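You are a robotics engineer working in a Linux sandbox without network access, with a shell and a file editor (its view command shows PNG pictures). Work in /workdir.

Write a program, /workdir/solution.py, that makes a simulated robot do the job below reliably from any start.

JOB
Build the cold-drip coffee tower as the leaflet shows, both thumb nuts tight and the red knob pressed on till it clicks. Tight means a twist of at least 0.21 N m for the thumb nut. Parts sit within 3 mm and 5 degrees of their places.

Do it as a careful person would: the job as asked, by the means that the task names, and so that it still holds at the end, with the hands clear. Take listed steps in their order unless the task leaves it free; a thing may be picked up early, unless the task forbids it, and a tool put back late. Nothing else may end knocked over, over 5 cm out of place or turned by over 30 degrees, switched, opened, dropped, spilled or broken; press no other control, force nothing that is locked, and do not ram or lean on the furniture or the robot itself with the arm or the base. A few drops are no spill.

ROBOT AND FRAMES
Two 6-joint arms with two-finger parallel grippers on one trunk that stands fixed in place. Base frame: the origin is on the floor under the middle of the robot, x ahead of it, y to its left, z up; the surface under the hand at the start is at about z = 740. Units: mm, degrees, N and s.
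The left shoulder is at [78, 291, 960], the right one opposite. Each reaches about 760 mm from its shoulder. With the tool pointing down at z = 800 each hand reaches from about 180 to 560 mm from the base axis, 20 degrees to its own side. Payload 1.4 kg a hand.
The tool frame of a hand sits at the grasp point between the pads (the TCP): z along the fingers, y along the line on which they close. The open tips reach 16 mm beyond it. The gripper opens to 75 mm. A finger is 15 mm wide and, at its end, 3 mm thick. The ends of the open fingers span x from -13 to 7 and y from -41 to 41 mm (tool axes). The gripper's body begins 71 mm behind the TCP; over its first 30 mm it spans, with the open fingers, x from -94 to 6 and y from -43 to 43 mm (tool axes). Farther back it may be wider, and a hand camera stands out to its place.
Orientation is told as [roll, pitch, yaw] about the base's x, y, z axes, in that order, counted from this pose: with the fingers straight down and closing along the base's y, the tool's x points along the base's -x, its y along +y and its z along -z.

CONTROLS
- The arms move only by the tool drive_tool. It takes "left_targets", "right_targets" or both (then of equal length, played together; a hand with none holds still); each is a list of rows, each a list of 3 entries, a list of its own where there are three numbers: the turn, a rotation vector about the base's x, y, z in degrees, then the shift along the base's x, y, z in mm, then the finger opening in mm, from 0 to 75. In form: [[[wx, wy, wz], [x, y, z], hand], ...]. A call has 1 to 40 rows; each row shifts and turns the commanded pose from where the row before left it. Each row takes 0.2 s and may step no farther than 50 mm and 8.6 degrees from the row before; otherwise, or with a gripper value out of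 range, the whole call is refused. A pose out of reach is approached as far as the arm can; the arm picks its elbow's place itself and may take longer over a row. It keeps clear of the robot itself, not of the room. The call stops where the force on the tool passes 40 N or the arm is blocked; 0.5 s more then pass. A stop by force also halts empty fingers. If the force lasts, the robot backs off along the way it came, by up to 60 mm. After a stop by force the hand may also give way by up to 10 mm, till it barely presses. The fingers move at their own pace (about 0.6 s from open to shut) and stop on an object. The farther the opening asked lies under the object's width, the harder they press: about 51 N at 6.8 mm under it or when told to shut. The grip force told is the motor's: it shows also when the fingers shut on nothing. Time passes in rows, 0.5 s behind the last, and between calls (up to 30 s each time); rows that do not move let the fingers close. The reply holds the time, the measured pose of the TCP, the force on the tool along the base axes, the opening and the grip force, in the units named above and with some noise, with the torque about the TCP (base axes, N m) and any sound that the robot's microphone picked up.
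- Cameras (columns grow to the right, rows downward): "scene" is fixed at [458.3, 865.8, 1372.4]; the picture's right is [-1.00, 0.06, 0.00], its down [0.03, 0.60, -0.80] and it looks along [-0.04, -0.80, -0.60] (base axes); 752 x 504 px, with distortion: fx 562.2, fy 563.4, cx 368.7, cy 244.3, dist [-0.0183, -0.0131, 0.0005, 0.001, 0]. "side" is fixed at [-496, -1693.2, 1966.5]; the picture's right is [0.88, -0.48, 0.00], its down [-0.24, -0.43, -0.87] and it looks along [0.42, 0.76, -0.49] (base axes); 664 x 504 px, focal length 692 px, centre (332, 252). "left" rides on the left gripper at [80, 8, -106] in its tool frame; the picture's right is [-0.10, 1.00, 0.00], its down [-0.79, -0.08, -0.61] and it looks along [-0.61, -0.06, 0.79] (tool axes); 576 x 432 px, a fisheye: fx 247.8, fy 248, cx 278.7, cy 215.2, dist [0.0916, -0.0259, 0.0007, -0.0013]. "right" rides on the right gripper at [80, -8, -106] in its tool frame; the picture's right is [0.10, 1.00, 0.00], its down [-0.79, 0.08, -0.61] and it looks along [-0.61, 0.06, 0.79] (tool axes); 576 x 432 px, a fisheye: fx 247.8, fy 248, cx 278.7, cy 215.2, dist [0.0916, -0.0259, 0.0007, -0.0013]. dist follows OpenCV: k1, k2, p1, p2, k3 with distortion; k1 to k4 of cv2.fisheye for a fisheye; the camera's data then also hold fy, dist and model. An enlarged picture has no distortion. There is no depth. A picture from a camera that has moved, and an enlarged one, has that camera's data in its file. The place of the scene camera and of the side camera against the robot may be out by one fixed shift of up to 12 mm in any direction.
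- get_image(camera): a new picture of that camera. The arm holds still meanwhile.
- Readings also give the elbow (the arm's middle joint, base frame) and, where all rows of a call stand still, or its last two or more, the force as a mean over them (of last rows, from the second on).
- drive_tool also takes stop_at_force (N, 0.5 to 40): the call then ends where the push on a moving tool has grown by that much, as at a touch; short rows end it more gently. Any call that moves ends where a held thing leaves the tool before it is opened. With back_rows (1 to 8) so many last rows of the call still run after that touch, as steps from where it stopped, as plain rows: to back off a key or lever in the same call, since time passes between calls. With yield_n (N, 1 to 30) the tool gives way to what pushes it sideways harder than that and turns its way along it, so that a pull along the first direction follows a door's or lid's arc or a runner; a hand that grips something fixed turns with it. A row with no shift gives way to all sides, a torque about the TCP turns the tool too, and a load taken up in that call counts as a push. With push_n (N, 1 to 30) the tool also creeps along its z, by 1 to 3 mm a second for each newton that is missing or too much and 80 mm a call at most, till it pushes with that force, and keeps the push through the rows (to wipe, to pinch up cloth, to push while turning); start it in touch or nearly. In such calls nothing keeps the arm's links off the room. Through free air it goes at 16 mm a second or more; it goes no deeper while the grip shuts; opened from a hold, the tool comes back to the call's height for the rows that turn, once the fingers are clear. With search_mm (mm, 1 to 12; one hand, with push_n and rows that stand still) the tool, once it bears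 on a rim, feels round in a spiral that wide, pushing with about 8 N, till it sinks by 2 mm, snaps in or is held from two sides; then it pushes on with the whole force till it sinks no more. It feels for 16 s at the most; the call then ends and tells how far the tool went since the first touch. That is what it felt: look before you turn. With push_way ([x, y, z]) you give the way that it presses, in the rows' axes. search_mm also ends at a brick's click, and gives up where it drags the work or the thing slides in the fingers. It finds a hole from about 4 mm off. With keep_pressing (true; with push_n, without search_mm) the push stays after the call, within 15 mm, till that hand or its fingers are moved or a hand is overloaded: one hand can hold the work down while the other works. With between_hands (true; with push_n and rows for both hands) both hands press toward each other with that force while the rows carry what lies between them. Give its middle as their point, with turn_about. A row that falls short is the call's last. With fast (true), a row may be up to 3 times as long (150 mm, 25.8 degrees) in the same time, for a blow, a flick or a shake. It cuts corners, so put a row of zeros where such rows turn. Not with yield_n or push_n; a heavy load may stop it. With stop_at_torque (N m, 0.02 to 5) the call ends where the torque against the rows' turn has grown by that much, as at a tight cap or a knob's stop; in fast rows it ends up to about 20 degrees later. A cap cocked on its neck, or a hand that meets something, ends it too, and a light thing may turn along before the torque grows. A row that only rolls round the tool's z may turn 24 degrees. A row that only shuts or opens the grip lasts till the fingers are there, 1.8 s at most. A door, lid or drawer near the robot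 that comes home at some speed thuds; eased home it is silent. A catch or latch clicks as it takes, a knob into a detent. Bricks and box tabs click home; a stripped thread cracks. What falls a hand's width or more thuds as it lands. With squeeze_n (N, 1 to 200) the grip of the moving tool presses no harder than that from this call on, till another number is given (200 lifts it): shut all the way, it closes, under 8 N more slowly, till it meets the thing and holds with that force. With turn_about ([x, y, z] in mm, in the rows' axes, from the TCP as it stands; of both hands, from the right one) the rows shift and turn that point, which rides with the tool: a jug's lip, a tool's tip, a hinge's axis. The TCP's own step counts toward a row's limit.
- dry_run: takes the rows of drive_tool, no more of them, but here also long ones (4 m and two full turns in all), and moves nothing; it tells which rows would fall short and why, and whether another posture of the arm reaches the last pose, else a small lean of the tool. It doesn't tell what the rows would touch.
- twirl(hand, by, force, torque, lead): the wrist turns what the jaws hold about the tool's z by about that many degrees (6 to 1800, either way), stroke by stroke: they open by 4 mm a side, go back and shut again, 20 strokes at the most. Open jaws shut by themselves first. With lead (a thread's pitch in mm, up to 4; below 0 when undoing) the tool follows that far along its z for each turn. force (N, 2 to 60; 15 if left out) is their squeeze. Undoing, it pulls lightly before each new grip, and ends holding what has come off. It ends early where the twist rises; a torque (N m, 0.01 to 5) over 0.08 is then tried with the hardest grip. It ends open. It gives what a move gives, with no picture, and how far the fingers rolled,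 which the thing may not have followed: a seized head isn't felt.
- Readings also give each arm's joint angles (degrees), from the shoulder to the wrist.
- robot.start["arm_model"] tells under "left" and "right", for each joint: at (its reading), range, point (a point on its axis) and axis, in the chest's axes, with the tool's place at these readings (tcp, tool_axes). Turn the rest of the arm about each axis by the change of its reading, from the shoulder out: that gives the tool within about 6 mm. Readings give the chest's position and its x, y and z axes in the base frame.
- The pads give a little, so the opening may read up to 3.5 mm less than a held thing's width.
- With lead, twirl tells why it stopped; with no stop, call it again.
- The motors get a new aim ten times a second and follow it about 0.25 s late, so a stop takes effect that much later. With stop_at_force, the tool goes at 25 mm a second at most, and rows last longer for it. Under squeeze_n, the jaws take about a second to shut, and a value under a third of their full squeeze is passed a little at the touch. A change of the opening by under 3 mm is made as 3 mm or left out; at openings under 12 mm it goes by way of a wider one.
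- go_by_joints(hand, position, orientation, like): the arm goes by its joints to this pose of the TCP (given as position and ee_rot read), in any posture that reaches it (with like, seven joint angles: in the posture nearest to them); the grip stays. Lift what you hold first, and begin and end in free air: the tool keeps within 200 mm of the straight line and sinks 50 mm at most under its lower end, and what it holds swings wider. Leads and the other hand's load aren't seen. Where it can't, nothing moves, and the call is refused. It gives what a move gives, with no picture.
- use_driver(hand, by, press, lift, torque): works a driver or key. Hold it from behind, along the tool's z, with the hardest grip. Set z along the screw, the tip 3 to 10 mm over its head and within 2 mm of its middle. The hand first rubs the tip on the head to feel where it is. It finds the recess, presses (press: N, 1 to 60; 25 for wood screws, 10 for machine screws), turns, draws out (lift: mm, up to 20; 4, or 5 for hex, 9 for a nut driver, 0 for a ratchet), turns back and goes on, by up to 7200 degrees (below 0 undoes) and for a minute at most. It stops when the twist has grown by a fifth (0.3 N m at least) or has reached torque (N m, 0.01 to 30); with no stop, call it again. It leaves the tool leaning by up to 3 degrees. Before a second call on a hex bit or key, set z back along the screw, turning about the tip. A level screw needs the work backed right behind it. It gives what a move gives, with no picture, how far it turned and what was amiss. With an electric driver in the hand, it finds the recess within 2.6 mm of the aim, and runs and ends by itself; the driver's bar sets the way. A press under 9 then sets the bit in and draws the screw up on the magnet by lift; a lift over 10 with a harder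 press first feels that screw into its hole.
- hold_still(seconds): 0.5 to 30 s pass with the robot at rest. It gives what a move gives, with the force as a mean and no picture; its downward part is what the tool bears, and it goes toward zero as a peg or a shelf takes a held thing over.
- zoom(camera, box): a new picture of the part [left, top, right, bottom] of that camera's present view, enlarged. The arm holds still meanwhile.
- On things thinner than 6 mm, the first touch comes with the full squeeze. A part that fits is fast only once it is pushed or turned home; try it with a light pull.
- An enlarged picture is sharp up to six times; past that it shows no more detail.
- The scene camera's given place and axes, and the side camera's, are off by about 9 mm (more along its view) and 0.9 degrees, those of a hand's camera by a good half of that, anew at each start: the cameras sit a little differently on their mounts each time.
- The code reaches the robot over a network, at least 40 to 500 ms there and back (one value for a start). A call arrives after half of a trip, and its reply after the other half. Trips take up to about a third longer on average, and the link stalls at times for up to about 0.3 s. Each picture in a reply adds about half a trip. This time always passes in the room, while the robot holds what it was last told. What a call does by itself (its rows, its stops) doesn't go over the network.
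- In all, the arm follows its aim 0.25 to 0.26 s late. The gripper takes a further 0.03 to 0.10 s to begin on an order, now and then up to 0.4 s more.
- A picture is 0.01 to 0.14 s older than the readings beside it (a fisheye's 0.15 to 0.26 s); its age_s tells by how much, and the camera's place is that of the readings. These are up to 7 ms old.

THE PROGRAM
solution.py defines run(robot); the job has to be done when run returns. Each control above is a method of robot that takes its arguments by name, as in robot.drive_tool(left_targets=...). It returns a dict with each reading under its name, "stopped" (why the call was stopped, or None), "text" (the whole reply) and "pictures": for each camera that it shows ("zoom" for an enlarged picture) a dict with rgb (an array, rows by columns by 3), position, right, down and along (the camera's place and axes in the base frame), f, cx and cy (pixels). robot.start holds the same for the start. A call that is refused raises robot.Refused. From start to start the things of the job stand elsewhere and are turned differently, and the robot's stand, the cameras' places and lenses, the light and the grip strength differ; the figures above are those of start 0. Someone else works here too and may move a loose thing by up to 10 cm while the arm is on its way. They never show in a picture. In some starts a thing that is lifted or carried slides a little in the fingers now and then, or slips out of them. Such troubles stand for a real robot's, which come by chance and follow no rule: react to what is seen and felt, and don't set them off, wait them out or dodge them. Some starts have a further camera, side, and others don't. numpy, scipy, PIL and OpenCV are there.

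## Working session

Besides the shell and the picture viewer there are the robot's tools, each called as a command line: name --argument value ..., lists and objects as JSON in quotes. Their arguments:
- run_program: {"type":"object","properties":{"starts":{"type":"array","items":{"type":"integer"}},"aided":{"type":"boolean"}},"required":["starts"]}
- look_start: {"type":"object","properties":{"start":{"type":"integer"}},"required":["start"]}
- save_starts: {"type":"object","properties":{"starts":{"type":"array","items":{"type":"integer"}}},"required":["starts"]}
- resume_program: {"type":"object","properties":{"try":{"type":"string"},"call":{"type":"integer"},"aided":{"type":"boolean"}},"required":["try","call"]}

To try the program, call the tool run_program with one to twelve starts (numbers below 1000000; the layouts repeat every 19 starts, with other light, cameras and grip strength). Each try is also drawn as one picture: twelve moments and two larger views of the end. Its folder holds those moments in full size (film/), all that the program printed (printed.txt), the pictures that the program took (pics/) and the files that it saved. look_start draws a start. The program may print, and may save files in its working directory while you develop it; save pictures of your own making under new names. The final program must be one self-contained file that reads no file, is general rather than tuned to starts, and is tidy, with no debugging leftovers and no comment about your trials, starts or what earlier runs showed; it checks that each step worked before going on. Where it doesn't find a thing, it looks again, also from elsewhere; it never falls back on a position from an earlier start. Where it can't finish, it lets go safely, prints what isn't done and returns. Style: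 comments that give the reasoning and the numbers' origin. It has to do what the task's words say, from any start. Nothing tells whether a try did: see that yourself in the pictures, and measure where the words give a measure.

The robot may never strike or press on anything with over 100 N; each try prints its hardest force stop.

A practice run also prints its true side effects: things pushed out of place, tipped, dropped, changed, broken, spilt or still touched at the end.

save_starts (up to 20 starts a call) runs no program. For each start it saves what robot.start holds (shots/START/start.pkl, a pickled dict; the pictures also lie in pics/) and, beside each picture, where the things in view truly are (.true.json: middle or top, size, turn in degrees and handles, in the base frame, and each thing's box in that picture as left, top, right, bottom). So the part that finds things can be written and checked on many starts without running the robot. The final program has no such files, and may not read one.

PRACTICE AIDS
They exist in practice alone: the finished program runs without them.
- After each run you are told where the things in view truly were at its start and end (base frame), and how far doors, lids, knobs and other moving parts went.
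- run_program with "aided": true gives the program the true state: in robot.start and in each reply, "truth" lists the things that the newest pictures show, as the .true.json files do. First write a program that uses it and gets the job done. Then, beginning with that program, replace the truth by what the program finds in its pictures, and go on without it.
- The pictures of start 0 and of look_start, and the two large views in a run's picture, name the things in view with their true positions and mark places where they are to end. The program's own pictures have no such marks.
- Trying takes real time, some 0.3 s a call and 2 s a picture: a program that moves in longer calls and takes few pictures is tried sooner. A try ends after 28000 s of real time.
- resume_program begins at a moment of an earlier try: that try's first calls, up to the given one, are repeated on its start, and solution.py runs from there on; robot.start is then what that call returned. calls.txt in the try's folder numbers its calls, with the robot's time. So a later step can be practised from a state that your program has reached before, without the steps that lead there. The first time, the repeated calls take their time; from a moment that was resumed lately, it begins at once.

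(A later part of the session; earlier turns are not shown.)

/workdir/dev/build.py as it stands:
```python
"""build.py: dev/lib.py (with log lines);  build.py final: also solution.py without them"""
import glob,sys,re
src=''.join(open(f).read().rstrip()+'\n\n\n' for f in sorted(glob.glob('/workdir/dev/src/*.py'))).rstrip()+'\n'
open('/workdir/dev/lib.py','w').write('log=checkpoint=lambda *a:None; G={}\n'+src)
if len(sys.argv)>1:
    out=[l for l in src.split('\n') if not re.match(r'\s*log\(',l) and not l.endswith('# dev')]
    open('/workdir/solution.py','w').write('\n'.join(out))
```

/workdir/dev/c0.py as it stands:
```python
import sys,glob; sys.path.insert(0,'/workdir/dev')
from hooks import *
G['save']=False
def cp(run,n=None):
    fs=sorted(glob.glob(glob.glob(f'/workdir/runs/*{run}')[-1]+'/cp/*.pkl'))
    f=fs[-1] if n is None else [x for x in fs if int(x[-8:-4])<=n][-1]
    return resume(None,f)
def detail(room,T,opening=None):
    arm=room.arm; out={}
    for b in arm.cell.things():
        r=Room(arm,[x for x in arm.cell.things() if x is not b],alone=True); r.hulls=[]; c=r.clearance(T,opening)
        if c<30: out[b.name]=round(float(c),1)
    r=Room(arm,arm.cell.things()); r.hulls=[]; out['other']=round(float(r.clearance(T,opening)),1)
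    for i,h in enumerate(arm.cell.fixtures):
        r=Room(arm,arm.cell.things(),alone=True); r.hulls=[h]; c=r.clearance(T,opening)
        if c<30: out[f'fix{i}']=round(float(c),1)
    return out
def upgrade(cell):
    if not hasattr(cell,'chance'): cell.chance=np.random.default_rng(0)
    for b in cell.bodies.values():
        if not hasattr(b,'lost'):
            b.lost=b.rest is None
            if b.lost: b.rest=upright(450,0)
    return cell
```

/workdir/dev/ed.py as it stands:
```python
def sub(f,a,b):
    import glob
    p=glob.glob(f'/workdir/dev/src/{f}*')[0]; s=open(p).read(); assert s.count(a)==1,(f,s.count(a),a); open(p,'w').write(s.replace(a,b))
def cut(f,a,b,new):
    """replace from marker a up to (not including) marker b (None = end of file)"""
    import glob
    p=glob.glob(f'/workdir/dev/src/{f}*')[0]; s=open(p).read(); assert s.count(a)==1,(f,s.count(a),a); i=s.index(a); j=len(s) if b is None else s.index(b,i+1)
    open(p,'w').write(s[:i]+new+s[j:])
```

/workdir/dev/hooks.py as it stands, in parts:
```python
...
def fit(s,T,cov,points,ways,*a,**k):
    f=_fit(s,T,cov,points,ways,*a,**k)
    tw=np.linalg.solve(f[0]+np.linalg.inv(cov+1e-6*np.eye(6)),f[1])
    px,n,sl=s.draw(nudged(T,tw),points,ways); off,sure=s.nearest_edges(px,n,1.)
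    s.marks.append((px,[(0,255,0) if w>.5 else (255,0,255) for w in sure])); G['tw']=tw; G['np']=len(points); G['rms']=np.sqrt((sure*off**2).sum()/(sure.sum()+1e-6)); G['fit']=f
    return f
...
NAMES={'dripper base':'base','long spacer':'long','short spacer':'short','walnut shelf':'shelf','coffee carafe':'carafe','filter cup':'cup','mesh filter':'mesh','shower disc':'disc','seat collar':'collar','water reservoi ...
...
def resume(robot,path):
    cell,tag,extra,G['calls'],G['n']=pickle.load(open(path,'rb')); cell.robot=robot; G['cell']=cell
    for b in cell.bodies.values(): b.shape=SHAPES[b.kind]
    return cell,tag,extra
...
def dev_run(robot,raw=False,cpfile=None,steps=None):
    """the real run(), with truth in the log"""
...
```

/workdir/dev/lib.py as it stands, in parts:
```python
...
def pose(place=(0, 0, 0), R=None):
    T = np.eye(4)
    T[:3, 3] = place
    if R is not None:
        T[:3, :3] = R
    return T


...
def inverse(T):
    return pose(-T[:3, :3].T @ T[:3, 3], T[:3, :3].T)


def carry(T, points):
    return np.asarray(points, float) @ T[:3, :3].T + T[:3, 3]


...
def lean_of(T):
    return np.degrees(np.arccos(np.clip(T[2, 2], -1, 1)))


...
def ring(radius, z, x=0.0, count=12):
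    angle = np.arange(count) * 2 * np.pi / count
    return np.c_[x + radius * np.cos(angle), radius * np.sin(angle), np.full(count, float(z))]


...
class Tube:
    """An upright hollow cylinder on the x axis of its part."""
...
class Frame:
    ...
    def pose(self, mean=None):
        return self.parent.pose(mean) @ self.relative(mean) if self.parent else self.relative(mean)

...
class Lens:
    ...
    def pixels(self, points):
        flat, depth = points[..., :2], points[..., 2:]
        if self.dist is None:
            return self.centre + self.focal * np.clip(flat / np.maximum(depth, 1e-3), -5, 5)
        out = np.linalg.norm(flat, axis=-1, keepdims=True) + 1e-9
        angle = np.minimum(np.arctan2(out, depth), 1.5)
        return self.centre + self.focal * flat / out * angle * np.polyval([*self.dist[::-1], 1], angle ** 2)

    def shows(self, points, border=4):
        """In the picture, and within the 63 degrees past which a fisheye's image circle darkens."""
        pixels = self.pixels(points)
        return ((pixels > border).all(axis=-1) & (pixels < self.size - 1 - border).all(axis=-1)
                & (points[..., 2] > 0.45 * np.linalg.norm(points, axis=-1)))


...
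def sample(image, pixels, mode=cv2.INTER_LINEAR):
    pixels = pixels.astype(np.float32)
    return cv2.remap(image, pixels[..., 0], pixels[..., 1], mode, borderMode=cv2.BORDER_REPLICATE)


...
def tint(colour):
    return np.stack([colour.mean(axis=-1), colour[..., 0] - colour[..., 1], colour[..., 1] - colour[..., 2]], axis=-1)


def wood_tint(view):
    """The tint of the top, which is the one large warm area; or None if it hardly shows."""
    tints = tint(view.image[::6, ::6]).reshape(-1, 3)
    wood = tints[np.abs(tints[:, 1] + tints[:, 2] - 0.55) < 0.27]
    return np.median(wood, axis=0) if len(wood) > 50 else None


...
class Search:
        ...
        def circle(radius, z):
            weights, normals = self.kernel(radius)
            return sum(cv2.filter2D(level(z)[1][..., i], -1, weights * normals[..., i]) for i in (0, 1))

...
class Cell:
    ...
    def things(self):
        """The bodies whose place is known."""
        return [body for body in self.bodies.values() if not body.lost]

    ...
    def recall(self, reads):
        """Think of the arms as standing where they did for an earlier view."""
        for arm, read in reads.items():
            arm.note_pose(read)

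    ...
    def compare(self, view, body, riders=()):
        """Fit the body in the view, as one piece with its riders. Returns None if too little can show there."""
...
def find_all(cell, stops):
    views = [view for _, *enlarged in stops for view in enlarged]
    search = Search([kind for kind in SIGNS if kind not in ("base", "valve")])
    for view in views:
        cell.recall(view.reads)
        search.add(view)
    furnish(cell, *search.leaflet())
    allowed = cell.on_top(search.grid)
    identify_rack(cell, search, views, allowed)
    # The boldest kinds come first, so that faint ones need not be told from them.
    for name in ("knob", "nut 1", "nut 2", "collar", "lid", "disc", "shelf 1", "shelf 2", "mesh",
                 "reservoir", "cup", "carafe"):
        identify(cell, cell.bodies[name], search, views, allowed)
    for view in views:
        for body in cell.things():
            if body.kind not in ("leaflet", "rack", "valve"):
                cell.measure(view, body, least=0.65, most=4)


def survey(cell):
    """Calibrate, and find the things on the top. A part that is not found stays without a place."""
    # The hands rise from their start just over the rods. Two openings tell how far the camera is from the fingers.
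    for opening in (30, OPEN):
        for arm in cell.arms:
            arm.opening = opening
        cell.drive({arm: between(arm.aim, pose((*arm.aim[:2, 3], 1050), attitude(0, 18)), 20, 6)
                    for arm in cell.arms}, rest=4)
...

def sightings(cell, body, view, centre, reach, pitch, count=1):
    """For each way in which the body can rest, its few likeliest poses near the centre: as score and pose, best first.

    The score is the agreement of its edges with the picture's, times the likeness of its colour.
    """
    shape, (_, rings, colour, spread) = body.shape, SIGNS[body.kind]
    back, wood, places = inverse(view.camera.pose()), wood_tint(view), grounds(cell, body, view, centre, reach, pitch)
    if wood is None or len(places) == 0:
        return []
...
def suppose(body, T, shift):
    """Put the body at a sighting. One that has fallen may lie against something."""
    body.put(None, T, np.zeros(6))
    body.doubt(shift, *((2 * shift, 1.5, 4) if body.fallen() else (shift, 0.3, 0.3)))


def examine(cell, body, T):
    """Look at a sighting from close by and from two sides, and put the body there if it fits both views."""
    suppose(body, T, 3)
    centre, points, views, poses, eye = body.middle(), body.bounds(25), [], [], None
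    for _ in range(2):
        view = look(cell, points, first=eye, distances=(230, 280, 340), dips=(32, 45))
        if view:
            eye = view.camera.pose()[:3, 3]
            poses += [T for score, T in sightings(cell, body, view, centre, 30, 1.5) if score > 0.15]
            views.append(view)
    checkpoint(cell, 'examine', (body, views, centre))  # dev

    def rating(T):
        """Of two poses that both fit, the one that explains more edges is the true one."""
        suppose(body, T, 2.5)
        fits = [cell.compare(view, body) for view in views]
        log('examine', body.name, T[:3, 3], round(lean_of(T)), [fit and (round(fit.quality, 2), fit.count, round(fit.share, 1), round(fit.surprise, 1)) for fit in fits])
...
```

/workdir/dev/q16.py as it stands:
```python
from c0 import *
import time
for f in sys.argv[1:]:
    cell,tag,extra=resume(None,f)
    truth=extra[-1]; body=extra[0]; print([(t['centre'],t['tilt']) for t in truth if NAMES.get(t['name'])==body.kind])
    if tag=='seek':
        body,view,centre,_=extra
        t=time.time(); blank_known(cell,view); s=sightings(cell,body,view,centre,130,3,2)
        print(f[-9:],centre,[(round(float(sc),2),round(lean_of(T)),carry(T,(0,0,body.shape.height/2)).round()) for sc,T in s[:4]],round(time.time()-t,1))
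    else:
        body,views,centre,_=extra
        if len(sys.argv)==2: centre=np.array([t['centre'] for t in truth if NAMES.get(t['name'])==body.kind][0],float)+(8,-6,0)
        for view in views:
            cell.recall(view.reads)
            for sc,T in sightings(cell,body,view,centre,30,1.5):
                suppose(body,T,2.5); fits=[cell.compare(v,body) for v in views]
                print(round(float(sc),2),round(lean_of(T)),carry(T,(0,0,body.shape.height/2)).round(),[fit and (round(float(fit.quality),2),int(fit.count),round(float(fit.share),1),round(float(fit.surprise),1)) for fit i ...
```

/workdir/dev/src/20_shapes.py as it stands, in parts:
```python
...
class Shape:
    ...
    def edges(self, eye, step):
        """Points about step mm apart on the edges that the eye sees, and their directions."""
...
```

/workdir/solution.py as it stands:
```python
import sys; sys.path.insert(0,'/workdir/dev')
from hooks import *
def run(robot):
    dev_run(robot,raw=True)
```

```bash
cd /workdir; cat dev/src/45_search.py
```

```text
# ---------------------------------------------------------------------------
# Finding things: pictures are laid flat on level planes, where a standing
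# part shows as circles of known size and height round a known colour.
# ---------------------------------------------------------------------------

# Per kind: circles (radius, height); rings on which its colour is sampled; that colour as log
# brightness, red over green and green over blue, each against the wooden top; and its spread.
SIGNS = {
    "base": ([(32.5, 20), (29.6, 20)], [(24, 18), (42, 18)], (0.2, -0.16, -0.2), (0.3, 0.08, 0.1)),
    "shelf": ([(19.7, 12)], [(24, 12)], (-0.43, 0.05, -0.08), (0.25, 0.08, 0.1)),
    "long": ([(9, 110)], [(2, 42), (2, 78)], (-0.88, -0.14, -0.24), (0.3, 0.1, 0.12)),
    "short": ([(9, 80)], [(2, 28), (2, 64)], (-0.62, 0.17, 0.8), (0.35, 0.12, 0.3)),
    "carafe": ([(28.1, 39), (28.1, 57.5), (27, 74)], [(28, 50)], (-0.08, -0.04, -0.03), (0.25, 0.07, 0.08)),
    "cup": ([(28.4, 54), (28.4, 64)], [(28, 58)], (-0.2, 0.18, -0.11), (0.3, 0.17, 0.08)),
    "reservoir": ([(28.4, 64), (28.4, 76)], [(28, 70)], (-0.15, -0.23, -0.36), (0.3, 0.13, 0.18)),
    "mesh": ([(24, 3), (20, 3), (6.3, 28)], [(15, 3)], (-0.2, -0.18, -0.24), (0.25, 0.08, 0.1)),
    "disc": ([(27.5, 16), (3.5, 16)], [(23, 16), (7, 16)], (0.03, -0.14, -0.19), (0.3, 0.08, 0.1)),
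    "collar": ([(27.5, 16), (15.5, 16)], [(22, 16)], (0.28, -0.15, -0.18), (0.3, 0.08, 0.1)),
    "lid": ([(27.5, 16), (5.3, 16)], [(22, 16), (12, 16)], (-0.57, -0.19, -0.23), (0.25, 0.08, 0.1)),
    "nut": ([(14, 12), (4.5, 12)], [(10, 12)], (-0.25, 0.05, 0.5), (0.35, 0.08, 0.2)),
    "knob": ([(12, 12)], [(7, 12)], (-0.35, 0.55, -0.25), (0.3, 0.25, 0.12)),
    "valve": ([], [(1, 40), (1, 80)], (-0.15, -0.17, -0.22), (0.35, 0.1, 0.12)),
}
WHITE = ((0.25, -0.16, -0.2), (0.3, 0.08, 0.1))


def tint(colour):
    return np.stack([colour.mean(axis=-1), colour[..., 0] - colour[..., 1], colour[..., 1] - colour[..., 2]], axis=-1)


def wood_tint(view):
    """The tint of the top, which is the one large warm area; or None if it hardly shows."""
    tints = tint(view.image[::6, ::6]).reshape(-1, 3)
    wood = tints[np.abs(tints[:, 1] + tints[:, 2] - 0.55) < 0.27]
    return np.median(wood, axis=0) if len(wood) > 50 else None


def likeness(tints, expected, spread):
    return np.exp(-0.5 * (((tints - expected) / spread) ** 2).mean(axis=-1))


class Search:
    """Scores from 0 to 1, over a grid on the table, for kinds of part standing there."""

    STEP = 1.5

    def __init__(self, kinds, x0=140, x1=780, y0=-660, y1=660):
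        self.grid = np.stack(np.meshgrid(np.arange(x0, x1, self.STEP), np.arange(y0, y1, self.STEP)), axis=-1)
        # Per kind, over the views: the best score, the sum of scores and their number.
        self.tallies = {kind: np.zeros((3, *self.grid.shape[:2]), np.float32) for kind in (*kinds, "paper")}
        self.views = []

    def kernel(self, radius):
        """A soft ring that sums to one, and the doubled normals on it."""
        line = np.arange(-int(radius / self.STEP) - 2, int(radius / self.STEP) + 3) * self.STEP
        offsets = np.stack(np.meshgrid(line, line), axis=-1)
        distance = np.linalg.norm(offsets, axis=-1, keepdims=True) + 1e-9
        weights = np.exp(-0.5 * ((distance[..., 0] - radius) / 0.8) ** 2)
        return weights / weights.sum(), doubled(offsets / distance)

    def add(self, view):
        back = inverse(view.camera.pose())
        self.views.append((view, back))
        coarse = carry(back, np.pad(self.grid[::16, ::16], ((0, 0), (0, 0), (0, 1)), constant_values=TABLE))
        rows, columns = np.nonzero(view.lens.shows(coarse) & (np.linalg.norm(coarse, axis=-1) < 700))
        wood = wood_tint(view)
        if len(rows) == 0 or wood is None:
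            return
        window = tuple(slice(max(16 * index.min() - 32, 0), 16 * index.max() + 32) for index in (rows, columns))
        table = carry(back, np.pad(self.grid[window], ((0, 0), (0, 0), (0, 1)), constant_values=TABLE))
        table, up = table.astype(np.float32), back[:3, 2].astype(np.float32)

        @functools.cache
        def level(z):
            image = sample(view.image, view.lens.pixels(table + z * up))
            return tint(image) - wood, edge_field(image, 0.03)

        @functools.cache
        def circle(radius, z):
            weights, normals = self.kernel(radius)
            return sum(cv2.filter2D(level(z)[1][..., i], -1, weights * normals[..., i]) for i in (0, 1))

        @functools.cache
        def shown(z):
            """How many steps inside the picture's border a point of this level lies."""
            inside = view.lens.shows(table + z * up).astype(np.uint8)
            return cv2.distanceTransform(inside, cv2.DIST_L2, 3)

        for kind, tally in self.tallies.items():
            if kind == "paper":
                score, seen = likeness(level(3)[0], *WHITE), shown(3) > 0
            else:
                circles, rings, colour, spread = SIGNS[kind]
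                alike = [likeness(cv2.filter2D(level(z)[0], -1, self.kernel(r)[0]), colour, spread) for r, z in rings]
                score = np.maximum(np.mean([circle(*each) for each in circles], axis=0), 0) * np.min(alike, axis=0)
                # Views agree only to some 3 mm, so each lends its score to the neighbourhood.
                score = blurred(cv2.dilate(score, np.ones((4, 4))), 1.5)
                seen = shown(circles[0][1]) > 0.85 * circles[0][0] / self.STEP
            tally[0][window] = np.maximum(tally[0][window], score * seen)
            tally[1][window] += score * seen
            tally[2][window] += seen

    def score(self, kind):
        """A blend of the best view and the mean: a thing may be hidden in some views, but shows in more than one."""
        best, total, count = self.tallies[kind]
        return (best + 2 * total / (count + 0.5)) / 3

    def candidates(self, kind, allowed=True, count=5):
        """The best few places for this kind, as score, x and y."""
        score, found = self.score(kind) * allowed, []
        for _ in range(count):
            best = np.unravel_index(score.argmax(), score.shape)
            found.append((float(score[best]), *self.grid[best]))
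            score[np.linalg.norm(self.grid - self.grid[best], axis=-1) < 25] = 0
        return found

    def rack(self, allowed=True):
        """The score, x, y and turn of the rack, from the row of four spacers that stand on it."""
        scores = {kind: self.score(kind) * allowed for kind in ("long", "short")}
        best = (0, 0, 0, 0)
        for yaw in np.arange(0, 360, 2):
            way = rot((0, 0, yaw))[:2, 0] / self.STEP
            total = sum(cv2.warpAffine(scores[name.split()[0]], np.c_[np.eye(2), -slot * way], self.grid.shape[1::-1],
                                       flags=cv2.INTER_NEAREST) for name, slot in RACK_SLOTS.items() if name != "valve")
            place = np.unravel_index(total.argmax(), total.shape)
            best = max(best, (total[place] / 4, *self.grid[place], yaw))
        return best

    def best_pose(self, shape, poses, blur=3):
        """Of these poses, the one at which the shape's edges agree best with the views, to within blur mm."""
        agreement = np.zeros(len(poses))
        for view, back in self.views:
            if view.lens.shows(carry(back, [T[:3, 3] for T in poses])).any():
                for i, T in enumerate(back @ np.array(poses)):
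                    points, ways = shape.edges(inverse(T)[:3, 3], 8)
                    pixels, normals, _ = view.draw(T, points, ways)
                    shown = view.lens.shows(carry(T, points))
                    within = blur * view.lens.focal[0] / 400        # 400 mm is the usual distance
                    agreement[i] += view.agreement(pixels[None], normals, within)[0, shown].sum()
        return poses[agreement.argmax()]

    def stand(self, shape, x, y):
        """The pose of a part that stands here: a slab's turn is read from its edges."""
        if shape.slab is None:
            return upright(x, y)
        return self.best_pose(shape, [upright(x, y, yaw) for yaw in range(0, 180, 3)])

    def leaflet(self):
        """The x of the leaflet's foot and the y of its left end.

        Its foot is a 420 mm line with paper behind, wood before and wood past its left end. Pale
        parts beside it can pass for paper, so its sloping sides have the last word on the y.
        """
        paper = self.score("paper")
        behind, before, length, beside = (int(size / self.STEP) for size in (20, 20, 420, 60))
        kernel = np.zeros((length + beside, before + behind))
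        kernel[:length, before:], kernel[:length, :before], kernel[length:, before:] = 1, -1, -2
        score = cv2.filter2D(paper, -1, kernel / length / behind, anchor=(before, length), borderType=0)
        score[(self.grid[..., 0] < 450) | (self.grid[..., 1] > 400)] = 0       # a white table stands on the left
        x, y = self.grid[np.unravel_index(score.argmax(), score.shape)]
        sheet = self.best_pose(SHAPES["leaflet"], [upright(x, y - 210 + dy) for dy in range(-120, 61, 3)], blur=6)
        return x, sheet[1, 3] + 210
```

```bash
cd /workdir; df -h . | tail -1; for d in runs/*; do n=$(ls $d/cp/*.seek 2>/dev/null | wc -l); [ $n -gt 0 ] && echo -n "$d:$n "; done; echo; cat dev/sol_drop.py; grep -h "SLIP" runs/0{2,3}*/log.txt | sed 's/base.*//' | cut -c1-170 | sed 's/\[[0-9]* t[0-9]* r[0-9]*\]//' | sort -u
```

```text
/dev/vda        252G   30G   52G  37% /
runs/031_start10:5 runs/031_start3:68 runs/031_start5:14 runs/032_start0:3 runs/032_start20:1 runs/032_start21:3 runs/032_start26:1 runs/032_start28:1 runs/032_start29:1 runs/032_start30:7 runs/032_start31:155 runs/037_start13:5 runs/037_start14:2 runs/037_start17:3 runs/037_start27:135 runs/037_start31:1 runs/037_start5:2 
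import sys,os; sys.path.insert(0,'/workdir/dev')
from hooks import *
LISTS={10:['nut 1','short 1','collar','cup','nut 2'],3:['knob','mesh','long 1','lid','valve'],5:['disc','carafe','shelf 1','reservoir','knob'],7:['collar','nut 1','short 2','mesh','valve']}
def drop(cell,name,lean,rng):
    body=cell.bodies[name]
    plan=Planner(cell,body).best(body.pose(),body.pose())
    take(plan.arm,body,plan.grip,plan.take); arm=plan.arm; room=Room(arm,[body],alone=True); best=None
    for _ in range(6000):
        x,y,z,heading,tilt,roll=rng.uniform((330,-250,800,-110,10,-110),(540,250,900,110,110,110))
        T=pose((x,y,z),attitude(heading,tilt)@rot((0,0,roll))); B=T@body.relative()
        if lean_of(B)>lean and arm.leeway(arm.solve(T))>8:
            d=min(o.distance(B[None,:2,3])[0] for o in cell.things() if o is not body and o.kind!='leaflet')
            if (best is None or d>best[0]) and cell.on_top(B[:2,3],60) and room.clearance(T,75,body.balls(body.relative()))>15: best=(d,T)
    bring(arm,best[1]); log('dropping',name,body.middle(),lean_of(body.pose()),best[0])
    arm.held=None; arm.jaws(75); body.lose(); cell.call('hold_still',seconds=1)
def run(robot):
    start=int(os.getcwd().split('start')[-1]); rng=np.random.default_rng(start)
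    def job(robot):
        cell=Cell(robot); survey(cell); G['verbose']=1
        cell.site=cell.bodies['base'].pose()
        for name in LISTS[start]:
            try: drop(cell,name,15 if name.startswith('shelf') else 95 if name.split()[0] in('nut','collar','disc','lid','knob') else 60,rng)
            except Trouble as e: lib.log('TROUBLE',name,'drop',e)
            for i in range(3):
                checkpoint(cell,name)
                try: tidy(cell,name); lib.log('DONE',name,cell.bodies[name].middle()); break
                except Trouble as e: lib.log('TROUBLE',name,e)
            else:
                if any(a.held for a in cell.arms): return
                b=cell.bodies[name]; b.put(None,upright(900,900),ON_TABLE)
    lib.run=job
    dev_run(robot,raw=True)
 SLIP carafe [ 478.8  -318.74  838.49] 8.0 truth [([524.0, -389.0, 782.0], -64.0, 58)] 
 SLIP collar [383.58 -14.34 968.97] 14.0 truth [([456.0, -1.0, 748.0], -66.0, 0)] 
 SLIP disc [ 372.69 -168.23  772.1 ] 34.4 truth [([381.0, -167.0, 748.0], 135.0, 0)] 
 SLIP disc [302.34 -49.9  771.95] 34.2 truth [([313.0, -47.0, 748.0], -166.0, 0)] 
 SLIP long 1 [356.93 -14.67 959.27] 0.0 truth [([418.0, -59.0, 749.0], -161.0, 91), ([287.0, 64.0, 808.0], -49.0, 0)] 
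 SLIP long 1 [516.19 380.52 800.31] 0.0 truth [([300.0, 64.0, 808.0], -174.0, 0), ([503.0, 377.0, 800.0], -95.0, 0)] 
 SLIP long 2 [270.39  67.51 979.01] 0.0 truth [([496.0, 446.0, 800.0], -90.0, 0), ([451.0, 229.0, 790.0], -147.0, 0)] 
 SLIP long 2 [501.91 207.03 919.57] 0.0 truth [([539.0, 245.0, 790.0], -87.0, 0), ([590.0, 265.0, 800.0], -67.0, 0)] 
 SLIP long 2 [506.32 276.48 902.92] 0.0 truth [([523.0, 399.0, 800.0], -96.0, 0), ([571.0, 298.0, 750.0], -174.0, 91)] 
 SLIP long 2 [548.75 304.85 803.14] 0.0 truth [([542.0, 353.0, 800.0], -84.0, 0), ([548.0, 304.0, 800.0], -58.0, 0)] 
 SLIP long 2 [574.87 324.78 798.93] 0.0 truth [([570.0, 311.0, 800.0], -68.0, 0), ([589.0, 265.0, 800.0], -67.0, 0)] 
 SLIP mesh [409.49  13.35 870.25] 0.0 truth [([416.0, -12.0, 754.0], 38.0, 0)] 
 SLIP nut 1 [306.82  86.96 974.72] 0.0 truth [([586.0, 175.0, 747.0], 147.0, 0)] 
 SLIP nut 1 [334.07 175.23 952.5 ] 1.1 truth [([418.0, -281.0, 747.0], 82.0, 0)] 
 SLIP nut 2 [430.5  -22.95 832.25] 0.0 truth [([290.0, 61.0, 959.0], -174.0, 0)] 
 SLIP nut 2 [469.15  50.86 784.67] 0.0 truth [([496.0, 76.0, 747.0], 91.0, 0)] 
 SLIP nut 2 [605.31 220.23 834.99] 0.0 truth [([287.0, 58.0, 959.0], 29.0, 0)] 
 SLIP nut 2 [643.68 242.22 769.96] 0.0 truth [([287.0, 58.0, 959.0], 29.0, 0)] 
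 SLIP reservoir [ 304.27 -261.61  785.02] 27.0 truth [([317.0, -263.0, 780.0], -163.0, 2)] 
 SLIP reservoir [362.12 -58.49 980.14] 21.4 truth [([438.0, -46.0, 772.0], -132.0, 57)] 
 SLIP shelf 2 [333.26 191.94 815.08] 23.2 truth [([280.0, -5.0, 864.0], -85.0, 0), ([279.0, 251.0, 746.0], 54.0, 0)] 
 SLIP shelf 2 [429.37  57.59 940.67] 8.0 truth [([476.0, 33.0, 746.0], -72.0, 0), ([289.0, -1.0, 864.0], 88.0, 0)] 
 SLIP shelf 2 [452.25  -5.58 770.14] 22.2 truth [([442.0, -6.0, 746.0], -61.0, 0), ([289.0, -1.0, 864.0], 88.0, 0)] 
 SLIP short 1 [409.46  25.29 935.42] 0.0 truth [([481.0, 63.0, 749.0], -99.0, 90), ([291.0, 62.0, 905.0], -130.0, 0)] 
 SLIP short 1 [510.15 -50.84 832.79] 0.0 truth [([518.0, 18.0, 748.0], 12.0, 90), ([291.0, 62.0, 905.0], -130.0, 0)] 
```

```bash
cd /workdir/dev; cat > q17.py <<'E'
from c0 import *
for f in sorted(glob.glob('/workdir/runs/03[127]*/cp/*.seek')+glob.glob('/workdir/runs/03[127]*/cp/*.examine')):
    if '037_start27' in f and int(f.split('/')[-1][:4])>265 or '032_start31' in f or '031_start3/' in f: continue
    cell,tag,extra=resume(None,f); body=extra[0]
    if body.kind!='carafe': continue
    t=[t for t in extra[-1] if NAMES.get(t['name'])=='carafe']
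    if not t: continue
    t=t[0]; views=extra[1] if tag=='examine' else [extra[1]]
    for view in views:
        if not view: continue
        cell.recall(view.reads)
        c=np.array(t['centre'],float)
        if not view.lens.shows(carry(inverse(view.camera.pose()),c),40): continue
        ss=[(sc,T) for sc,T in sightings(cell,body,view,c,15,1.5) if abs(lean_of(T)-t['tilt'])<8]
        if not ss: continue
        sc,T=ss[0]; tints=tint(view.image)-wood_tint(view); back=inverse(view.camera.pose())@T
        print(f[14:],t['tilt'],round(float(sc),2),*[sample(tints,view.lens.pixels(carry(back,ring(r,z,count=8)))[None]).mean(1)[0] for r,z in((28,50),(15,8),(20,18),(20,68))])
E
python3 q17.py
```

```text
031_start5/cp/0080.seek 0 0.42 [-0.06 -0.    0.01] [ 0.07 -0.1  -0.14] [ 0.05 -0.08 -0.09] [-0.   -0.05 -0.06]Traceback (most recent call last):
  File "/workdir/dev/q17.py", line 9, in <module>
    for view in views:
                ^^^^^
TypeError: 'View' object is not iterable
```

```bash
cd /workdir/dev; sed -i "s/views=extra\[1\] if tag=='examine' else \[extra\[1\]\]/views=extra[1] if isinstance(extra[1],list) else [extra[1]]/" q17.py; python3 q17.py
```

```text
031_start5/cp/0080.seek 0 0.42 [-0.06 -0.    0.01] [ 0.07 -0.1  -0.14] [ 0.05 -0.08 -0.09] [-0.   -0.05 -0.06]
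031_start5/cp/0082.examine 0 0.29 [ 0.04 -0.07 -0.08] [ 0.15 -0.19 -0.24] [ 0.11 -0.14 -0.16] [ 0.09 -0.18 -0.24]
032_start0/cp/0049.seek 0 0.39 [ 0.02 -0.02 -0.02] [ 0.06 -0.12 -0.16] [ 0.08 -0.11 -0.14] [-0.   -0.07 -0.11]
032_start0/cp/0053.examine 0 0.25 [ 0.02 -0.07 -0.1 ] [ 0.2  -0.18 -0.23] [ 0.09 -0.12 -0.14] [ 0.03 -0.17 -0.23]
032_start0/cp/0053.examine 0 0.23 [ 0.04 -0.03 -0.03] [ 0.14 -0.09 -0.1 ] [ 0.15 -0.13 -0.16] [ 0.27 -0.17 -0.22]
032_start20/cp/0199.seek 0 0.36 [-0.14 -0.01  0.01] [-0.05 -0.1  -0.09] [-0.08 -0.11 -0.11] [-0.17 -0.07 -0.07]
032_start20/cp/0203.examine 0 0.24 [ 0.02 -0.06 -0.07] [ 0.06 -0.19 -0.22] [ 0.06 -0.11 -0.13] [ 0.09 -0.13 -0.16]
032_start20/cp/0203.examine 0 0.26 [-0.19 -0.02  0.01] [-0.05 -0.13 -0.14] [-0.13 -0.08 -0.06] [-0.05 -0.1  -0.11]
032_start30/cp/0248.seek 0 0.4 [-0.08 -0.05 -0.04] [-0.02 -0.1  -0.09] [-0.03 -0.13 -0.16] [-0.07 -0.1  -0.13]
032_start30/cp/0252.examine 0 0.2 [ 0.   -0.06 -0.07] [ 0.09 -0.19 -0.24] [ 0.07 -0.11 -0.11] [ 0.08 -0.19 -0.25]
032_start30/cp/0252.examine 0 0.2 [-0.04 -0.06 -0.07] [ 0.09 -0.18 -0.23] [ 0.03 -0.11 -0.12] [ 0.09 -0.18 -0.23]
037_start14/cp/0302.seek 0 0.41 [ 0.06 -0.03 -0.03] [ 0.38 -0.14 -0.19] [ 0.26 -0.13 -0.17] [ 0.28 -0.1  -0.12]
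037_start14/cp/0306.examine 0 0.27 [-0.13 -0.03 -0.02] [ 0.03 -0.17 -0.19] [-0.02 -0.1  -0.08] [-0.04 -0.11 -0.14]
037_start14/cp/0306.examine 0 0.27 [-0.02 -0.03 -0.03] [ 0.1  -0.12 -0.13] [ 0.08 -0.13 -0.17] [ 0.1  -0.14 -0.17]
037_start27/cp/0249.seek 58 0.26 [ 0.1  -0.03 -0.  ] [ 0.14 -0.22 -0.24] [ 0.08 -0.22 -0.25] [ 0.14 -0.25 -0.27]
037_start27/cp/0251.seek 58 0.24 [ 0.12 -0.03 -0.01] [ 0.15 -0.22 -0.25] [ 0.09 -0.22 -0.26] [ 0.11 -0.23 -0.27]
037_start27/cp/0255.examine 58 0.18 [ 0.13 -0.07 -0.06] [ 0.19 -0.22 -0.26] [ 0.16 -0.22 -0.26] [ 0.23 -0.14 -0.16]
037_start27/cp/0255.examine 58 0.19 [ 0.07 -0.06 -0.07] [ 0.2  -0.19 -0.21] [ 0.2  -0.19 -0.22] [ 0.23 -0.12 -0.16]
037_start27/cp/0259.examine 58 0.13 [ 0.14 -0.09 -0.1 ] [ 0.17 -0.2  -0.25] [ 0.2  -0.24 -0.28] [ 0.31 -0.12 -0.11]
037_start27/cp/0259.examine 58 0.13 [ 0.   -0.06 -0.06] [ 0.06 -0.19 -0.23] [ 0.05 -0.2  -0.24] [ 0.21 -0.24 -0.26]
037_start27/cp/0261.seek 58 0.23 [ 0.1  -0.03  0.  ] [ 0.13 -0.22 -0.25] [ 0.08 -0.22 -0.25] [ 0.15 -0.25 -0.26]
037_start27/cp/0263.seek 58 0.23 [ 0.17 -0.04  0.  ] [ 0.13 -0.22 -0.24] [ 0.07 -0.21 -0.25] [ 0.08 -0.25 -0.28]
```

```bash
cd /workdir/dev; grep -n "leaflet" src/65_survey.py; cat > q18.py <<'E'
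from c0 import *
import copy
def with_outline(kind,tubes):
    s=copy.copy(SHAPES[kind]); s.tubes=s.tubes+tubes; return s
alt={'carafe':with_outline('carafe',[Tube(25,28,2,39),Tube(25,28,58,73)]),'cup':with_outline('cup',[Tube(25,28,28,54)]),'reservoir':with_outline('reservoir',[Tube(25,28,26,64)])}
for f in sorted(glob.glob('/workdir/runs/03[127]*/cp/*.examine')):
    if '037_start27' in f and int(f.split('/')[-1][:4])>265 or '032_start31' in f: continue
    cell,tag,extra=resume(None,f); body=extra[0]
    if body.kind not in alt: continue
    t=[t for t in extra[-1] if NAMES.get(t['name'])==body.kind]
    if not t: continue
    t=t[0]; views=extra[1] if isinstance(extra[1],list) else [extra[1]]
    for view in views:
        if not view: continue
        cell.recall(view.reads)
        c=np.array(t['centre'],float)
        if not view.lens.shows(carry(inverse(view.camera.pose()),c),40): continue
        out=[]
        for shape in (SHAPES[body.kind],alt[body.kind]):
            body.shape=shape
            ss=sightings(cell,body,view,c,18,1.5); good=[(sc,T) for sc,T in ss if abs(lean_of(T)-t['tilt'])<8]; bad=[(sc,T) for sc,T in ss if abs(lean_of(T)-t['tilt'])>=8]
            for sc,T in good[:1]+bad[:1]:
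                suppose(body,T,2.5); fit=cell.compare(view,body); out.append(f'{lean_of(T):3.0f}: {sc:.2f} q{fit.quality:.2f}' if fit else '-')
            out.append('|')
        print(f[14:-8],body.kind,*out)
E
python3 q18.py
```

```text
82:        if other is not body and other.parent is None and other.kind != "leaflet":
115:    """Place the leaflet by the x of its foot and the y of its left end, and with it the room.
117:    The leaflet stands 400 mm from the top's front edge and 200 mm from the wall. The top ends
118:    520 mm to its left, and another job's kit and leaflet begin 70 mm to its right.
120:    cell.bodies["leaflet"].put(None, upright(foot, left - 210), ON_TABLE * (5, 5, 1, 1, 1, 0.5))
138:    furnish(cell, *search.leaflet())
147:            if body.kind not in ("leaflet", "rack", "valve"):
031_start5/cp/0082 carafe   0: 0.29 q0.77 180: 0.21 q0.47 |   0: 0.29 q0.78 180: 0.22 q0.50 |
031_start5/cp/0116 reservoir  58: 0.36 q0.91  74: 0.21 q0.33 |  58: 0.34 q0.89  74: 0.21 q0.70 |
031_start5/cp/0118 reservoir  58: 0.28 q0.93  74: 0.16 q0.14 |  58: 0.29 q0.95  74: 0.18 q0.37 |
031_start5/cp/0120 reservoir  58: 0.45 q0.97  74: 0.22 q0.18 |  58: 0.43 q0.96  74: 0.23 q0.35 |
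032_start0/cp/0053 carafe   0: 0.25 q0.81 180: 0.15 q0.50 |   0: 0.25 q0.82  55: 0.17 q0.35 |
032_start0/cp/0053 carafe   0: 0.23 q0.77  72: 0.16 q0.30 |   0: 0.24 q0.79  72: 0.15 q0.28 |
032_start20/cp/0203 carafe   0: 0.24 q0.80 180: 0.15 q0.47 |   0: 0.25 q0.81 180: 0.16 q0.50 |
032_start20/cp/0203 carafe   0: 0.26 q0.82  55: 0.16 q0.28 |   0: 0.26 q0.84  55: 0.18 q0.30 |
032_start28/cp/1057 reservoir  58: 0.33 q0.92  74: 0.24 q0.39 |  58: 0.33 q0.89  74: 0.25 q0.43 |
032_start28/cp/1057 reservoir  58: 0.35 q0.80  74: 0.28 q0.30 |  58: 0.31 q0.78  74: 0.30 q0.37 |
032_start30/cp/0252 carafe   0: 0.20 q0.71  55: 0.13 q0.30 |   0: 0.20 q0.73 180: 0.13 q0.39 |
032_start30/cp/0252 carafe   0: 0.20 q0.73 180: 0.13 q0.40 |   0: 0.21 q0.75 180: 0.15 q0.51 |
037_start14/cp/0306 carafe   0: 0.27 q0.86  55: 0.16 q0.39 |   0: 0.26 q0.86 180: 0.17 q0.50 |
037_start14/cp/0306 carafe   0: 0.27 q0.85  72: 0.13 q0.33 |   0: 0.28 q0.86 180: 0.14 q0.56 |
037_start27/cp/0255 carafe  55: 0.18 q0.67  72: 0.12 q0.45 |  55: 0.18 q0.69  72: 0.12 q0.56 |
037_start27/cp/0255 carafe  55: 0.19 q0.40  90: 0.14 q0.24 |  55: 0.20 q0.58  72: 0.14 q0.25 |
037_start27/cp/0259 carafe  55: 0.13 q0.61  72: 0.11 q0.35 |  55: 0.13 q0.63  72: 0.11 q0.22 |
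037_start27/cp/0259 carafe  55: 0.13 q0.64  90: 0.12 q0.22 |  55: 0.14 q0.66  90: 0.11 q0.21 |
037_start31/cp/1143 reservoir   0: 0.40 q0.98  74: 0.28 q0.52 |   0: 0.38 q0.98  74: 0.27 q0.48 |
037_start31/cp/1143 reservoir   0: 0.43 q0.96  74: 0.26 q0.50 |   0: 0.42 q0.97  74: 0.25 q0.62 |
```

```bash
cd /workdir; python3 - <<'E'
import sys; sys.path.insert(0,'dev')
from ed import *
cut('72','''    for body in cell.things():
        T = inverse(view.camera.pose()) @ body.pose()''','''def sightings''','''    for body in cell.things():
        T = inverse(view.camera.pose()) @ body.pose()
        points = body.shape.edges(inverse(T)[:3, 3], 3)[0]
        if body.kind == "leaflet":      # its foot and the frame printed along it
            points = np.vstack([np.linspace((x, -210, 0), (x, 210, 0), 140) for x in (-3, 3, 9)])
        points = carry(T, points)
        for point in points[view.lens.shows(points)]:
            radius = int(4 * view.lens.focal[0] / np.linalg.norm(point))
            cv2.circle(view.field, view.lens.pixels(point).astype(int), radius, (0, 0), -1)


''')
sub('72','if score > 0.15]','if score > 0.12]')
E
python3 dev/build.py; cd dev; python3 q16.py ../runs/037_start27/cp/{0249,0251,0261,0263}.seek | grep seek
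```

```text
0249.seek [ 478.8  -318.74  777.  ] [(0.17, 55, array([ 482., -449.,  784.])), (0.14, 55, array([ 521., -385.,  784.])), (0.13, 72, array([ 520., -388.,  778.])), (0.12, 72, array([ 499., -449.,  778.]))] 5.1
0251.seek [ 478.8  -318.74  777.  ] [(0.15, 55, array([ 434., -352.,  784.])), (0.14, 55, array([ 518., -388.,  784.])), (0.13, 72, array([ 530., -388.,  778.])), (0.11, 90, array([ 547., -419.,  768.]))] 5.1
0261.seek [ 480. -300.  777.] [(0.16, 55, array([ 480., -427.,  784.])), (0.14, 55, array([ 519., -379.,  784.])), (0.13, 90, array([ 530., -323.,  768.])), (0.12, 72, array([ 522., -388.,  778.]))] 4.8
0263.seek [ 480. -490.  777.] [(0.27, 55, array([ 379., -603.,  784.])), (0.25, 55, array([ 397., -579.,  784.])), (0.21, 72, array([ 388., -597.,  778.])), (0.21, 72, array([ 545., -618.,  778.]))] 5.2
```

```bash
cd /workdir; ls runs/037_start15/cp | tr '\n' ' '; cat > solution.py <<'E'
import sys; sys.path.insert(0,'/workdir/dev')
from hooks import *
def run(robot):
    dev_run(robot,raw=True,cpfile='/workdir/runs/037_start15/cp/0131.pkl',steps=['long 2','long 1','carafe','shelf 1'])
E
```

```text
0041.pkl 0116.pkl 0131.pkl 0148.pkl 0166.pkl 0184.pkl 0200.pkl 0218.pkl 0233.pkl 0251.pkl 
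```

resume_program --try "037_start15" --call 131 --aided true

```text
start 15: the program ran to its end; ended at 704 s after 362 calls; force stops 0; side effects: none; picture: runs/038_start15/film.png
truly, at the start (base frame, mm): dripper base middle [365.0, 100.0, 852.0], turned -98.0 degrees; long spacer middle [492.0, 425.0, 800.0], turned -90.0 degrees; short spacer middle [492.0, 325.0, 785.0], turned -90.0 degrees; walnut shelf middle [327.0, 282.0, 746.0], turned 148.0 degrees; long spacer middle [492.0, 375.0, 800.0], turned -90.0 degrees; short spacer middle [492.0, 275.0, 785.0], turned -90.0 degrees; walnut shelf middle [647.0, 215.0, 746.0], turned -69.0 degrees; coffee carafe middle [211.0, -25.0, 777.0], turned 166.0 degrees; filter cup middle [306.0, -63.0, 773.0], turned 146.0 degrees; mesh filter middle [496.0, 133.0, 754.0], turned 102.0 degrees; shower disc middle [367.0, -160.0, 748.0], turned 0.0 degrees; seat collar middle [418.0, -257.0, 748.0], turned -78.0 degrees; water reservoir middle [441.0, -72.0, 779.0], turned -15.0 degrees; valve rod middle [492.0, 225.0, 799.0], turned -90.0 degrees; reservoir lid middle [285.0, -310.0, 748.0], turned 64.0 degrees; thumb nut middle [232.0, 57.0, 747.0], turned 166.0 degrees
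truly, at the end (base frame, mm): dripper base middle [284.0, -7.0, 852.0], turned -88.0 degrees; long spacer middle [286.0, -69.0, 808.0], turned -173.0 degrees; short spacer middle [492.0, 325.0, 785.0], turned -90.0 degrees; walnut shelf middle [284.0, -8.0, 864.0], turned 92.0 degrees; long spacer middle [282.0, 55.0, 808.0], turned 161.0 degrees; short spacer middle [492.0, 275.0, 785.0], turned -90.0 degrees; walnut shelf middle [647.0, 215.0, 746.0], turned -69.0 degrees; coffee carafe middle [283.0, -8.0, 795.0], turned 166.0 degrees; filter cup middle [480.0, 34.0, 773.0], turned 176.0 degrees; mesh filter middle [496.0, 133.0, 754.0], turned 102.0 degrees; shower disc middle [367.0, -160.0, 748.0], turned 0.0 degrees; seat collar middle [418.0, -257.0, 748.0], turned -78.0 degrees; water reservoir middle [441.0, -72.0, 779.0], turned -15.0 degrees; valve rod middle [492.0, 225.0, 799.0], turned -90.0 degrees; reservoir lid middle [285.0, -310.0, 748.0], turned 64.0 degrees; thumb nut middle [456.0, 97.0, 747.0], turned -29.0 degrees
```

```bash
cd /workdir && ls runs | tail -15 && wc -l dev/src/*.py
```

```text
032_start31
033_start25
034_start28
036_start25
037_start13
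037_start14
037_start15
037_start16
037_start17
037_start27
037_start3
037_start31
037_start4
037_start5
038_start15
    19 dev/src/00_head.py
   186 dev/src/10_geometry.py
   183 dev/src/20_shapes.py
   191 dev/src/30_chain.py
   174 dev/src/40_vision.py
   164 dev/src/45_search.py
   148 dev/src/50_arm.py
   280 dev/src/60_room.py
   165 dev/src/65_survey.py
   286 dev/src/70_plan.py
   201 dev/src/72_looking.py
   250 dev/src/75_hands.py
   484 dev/src/80_tower.py
  2731 total
```

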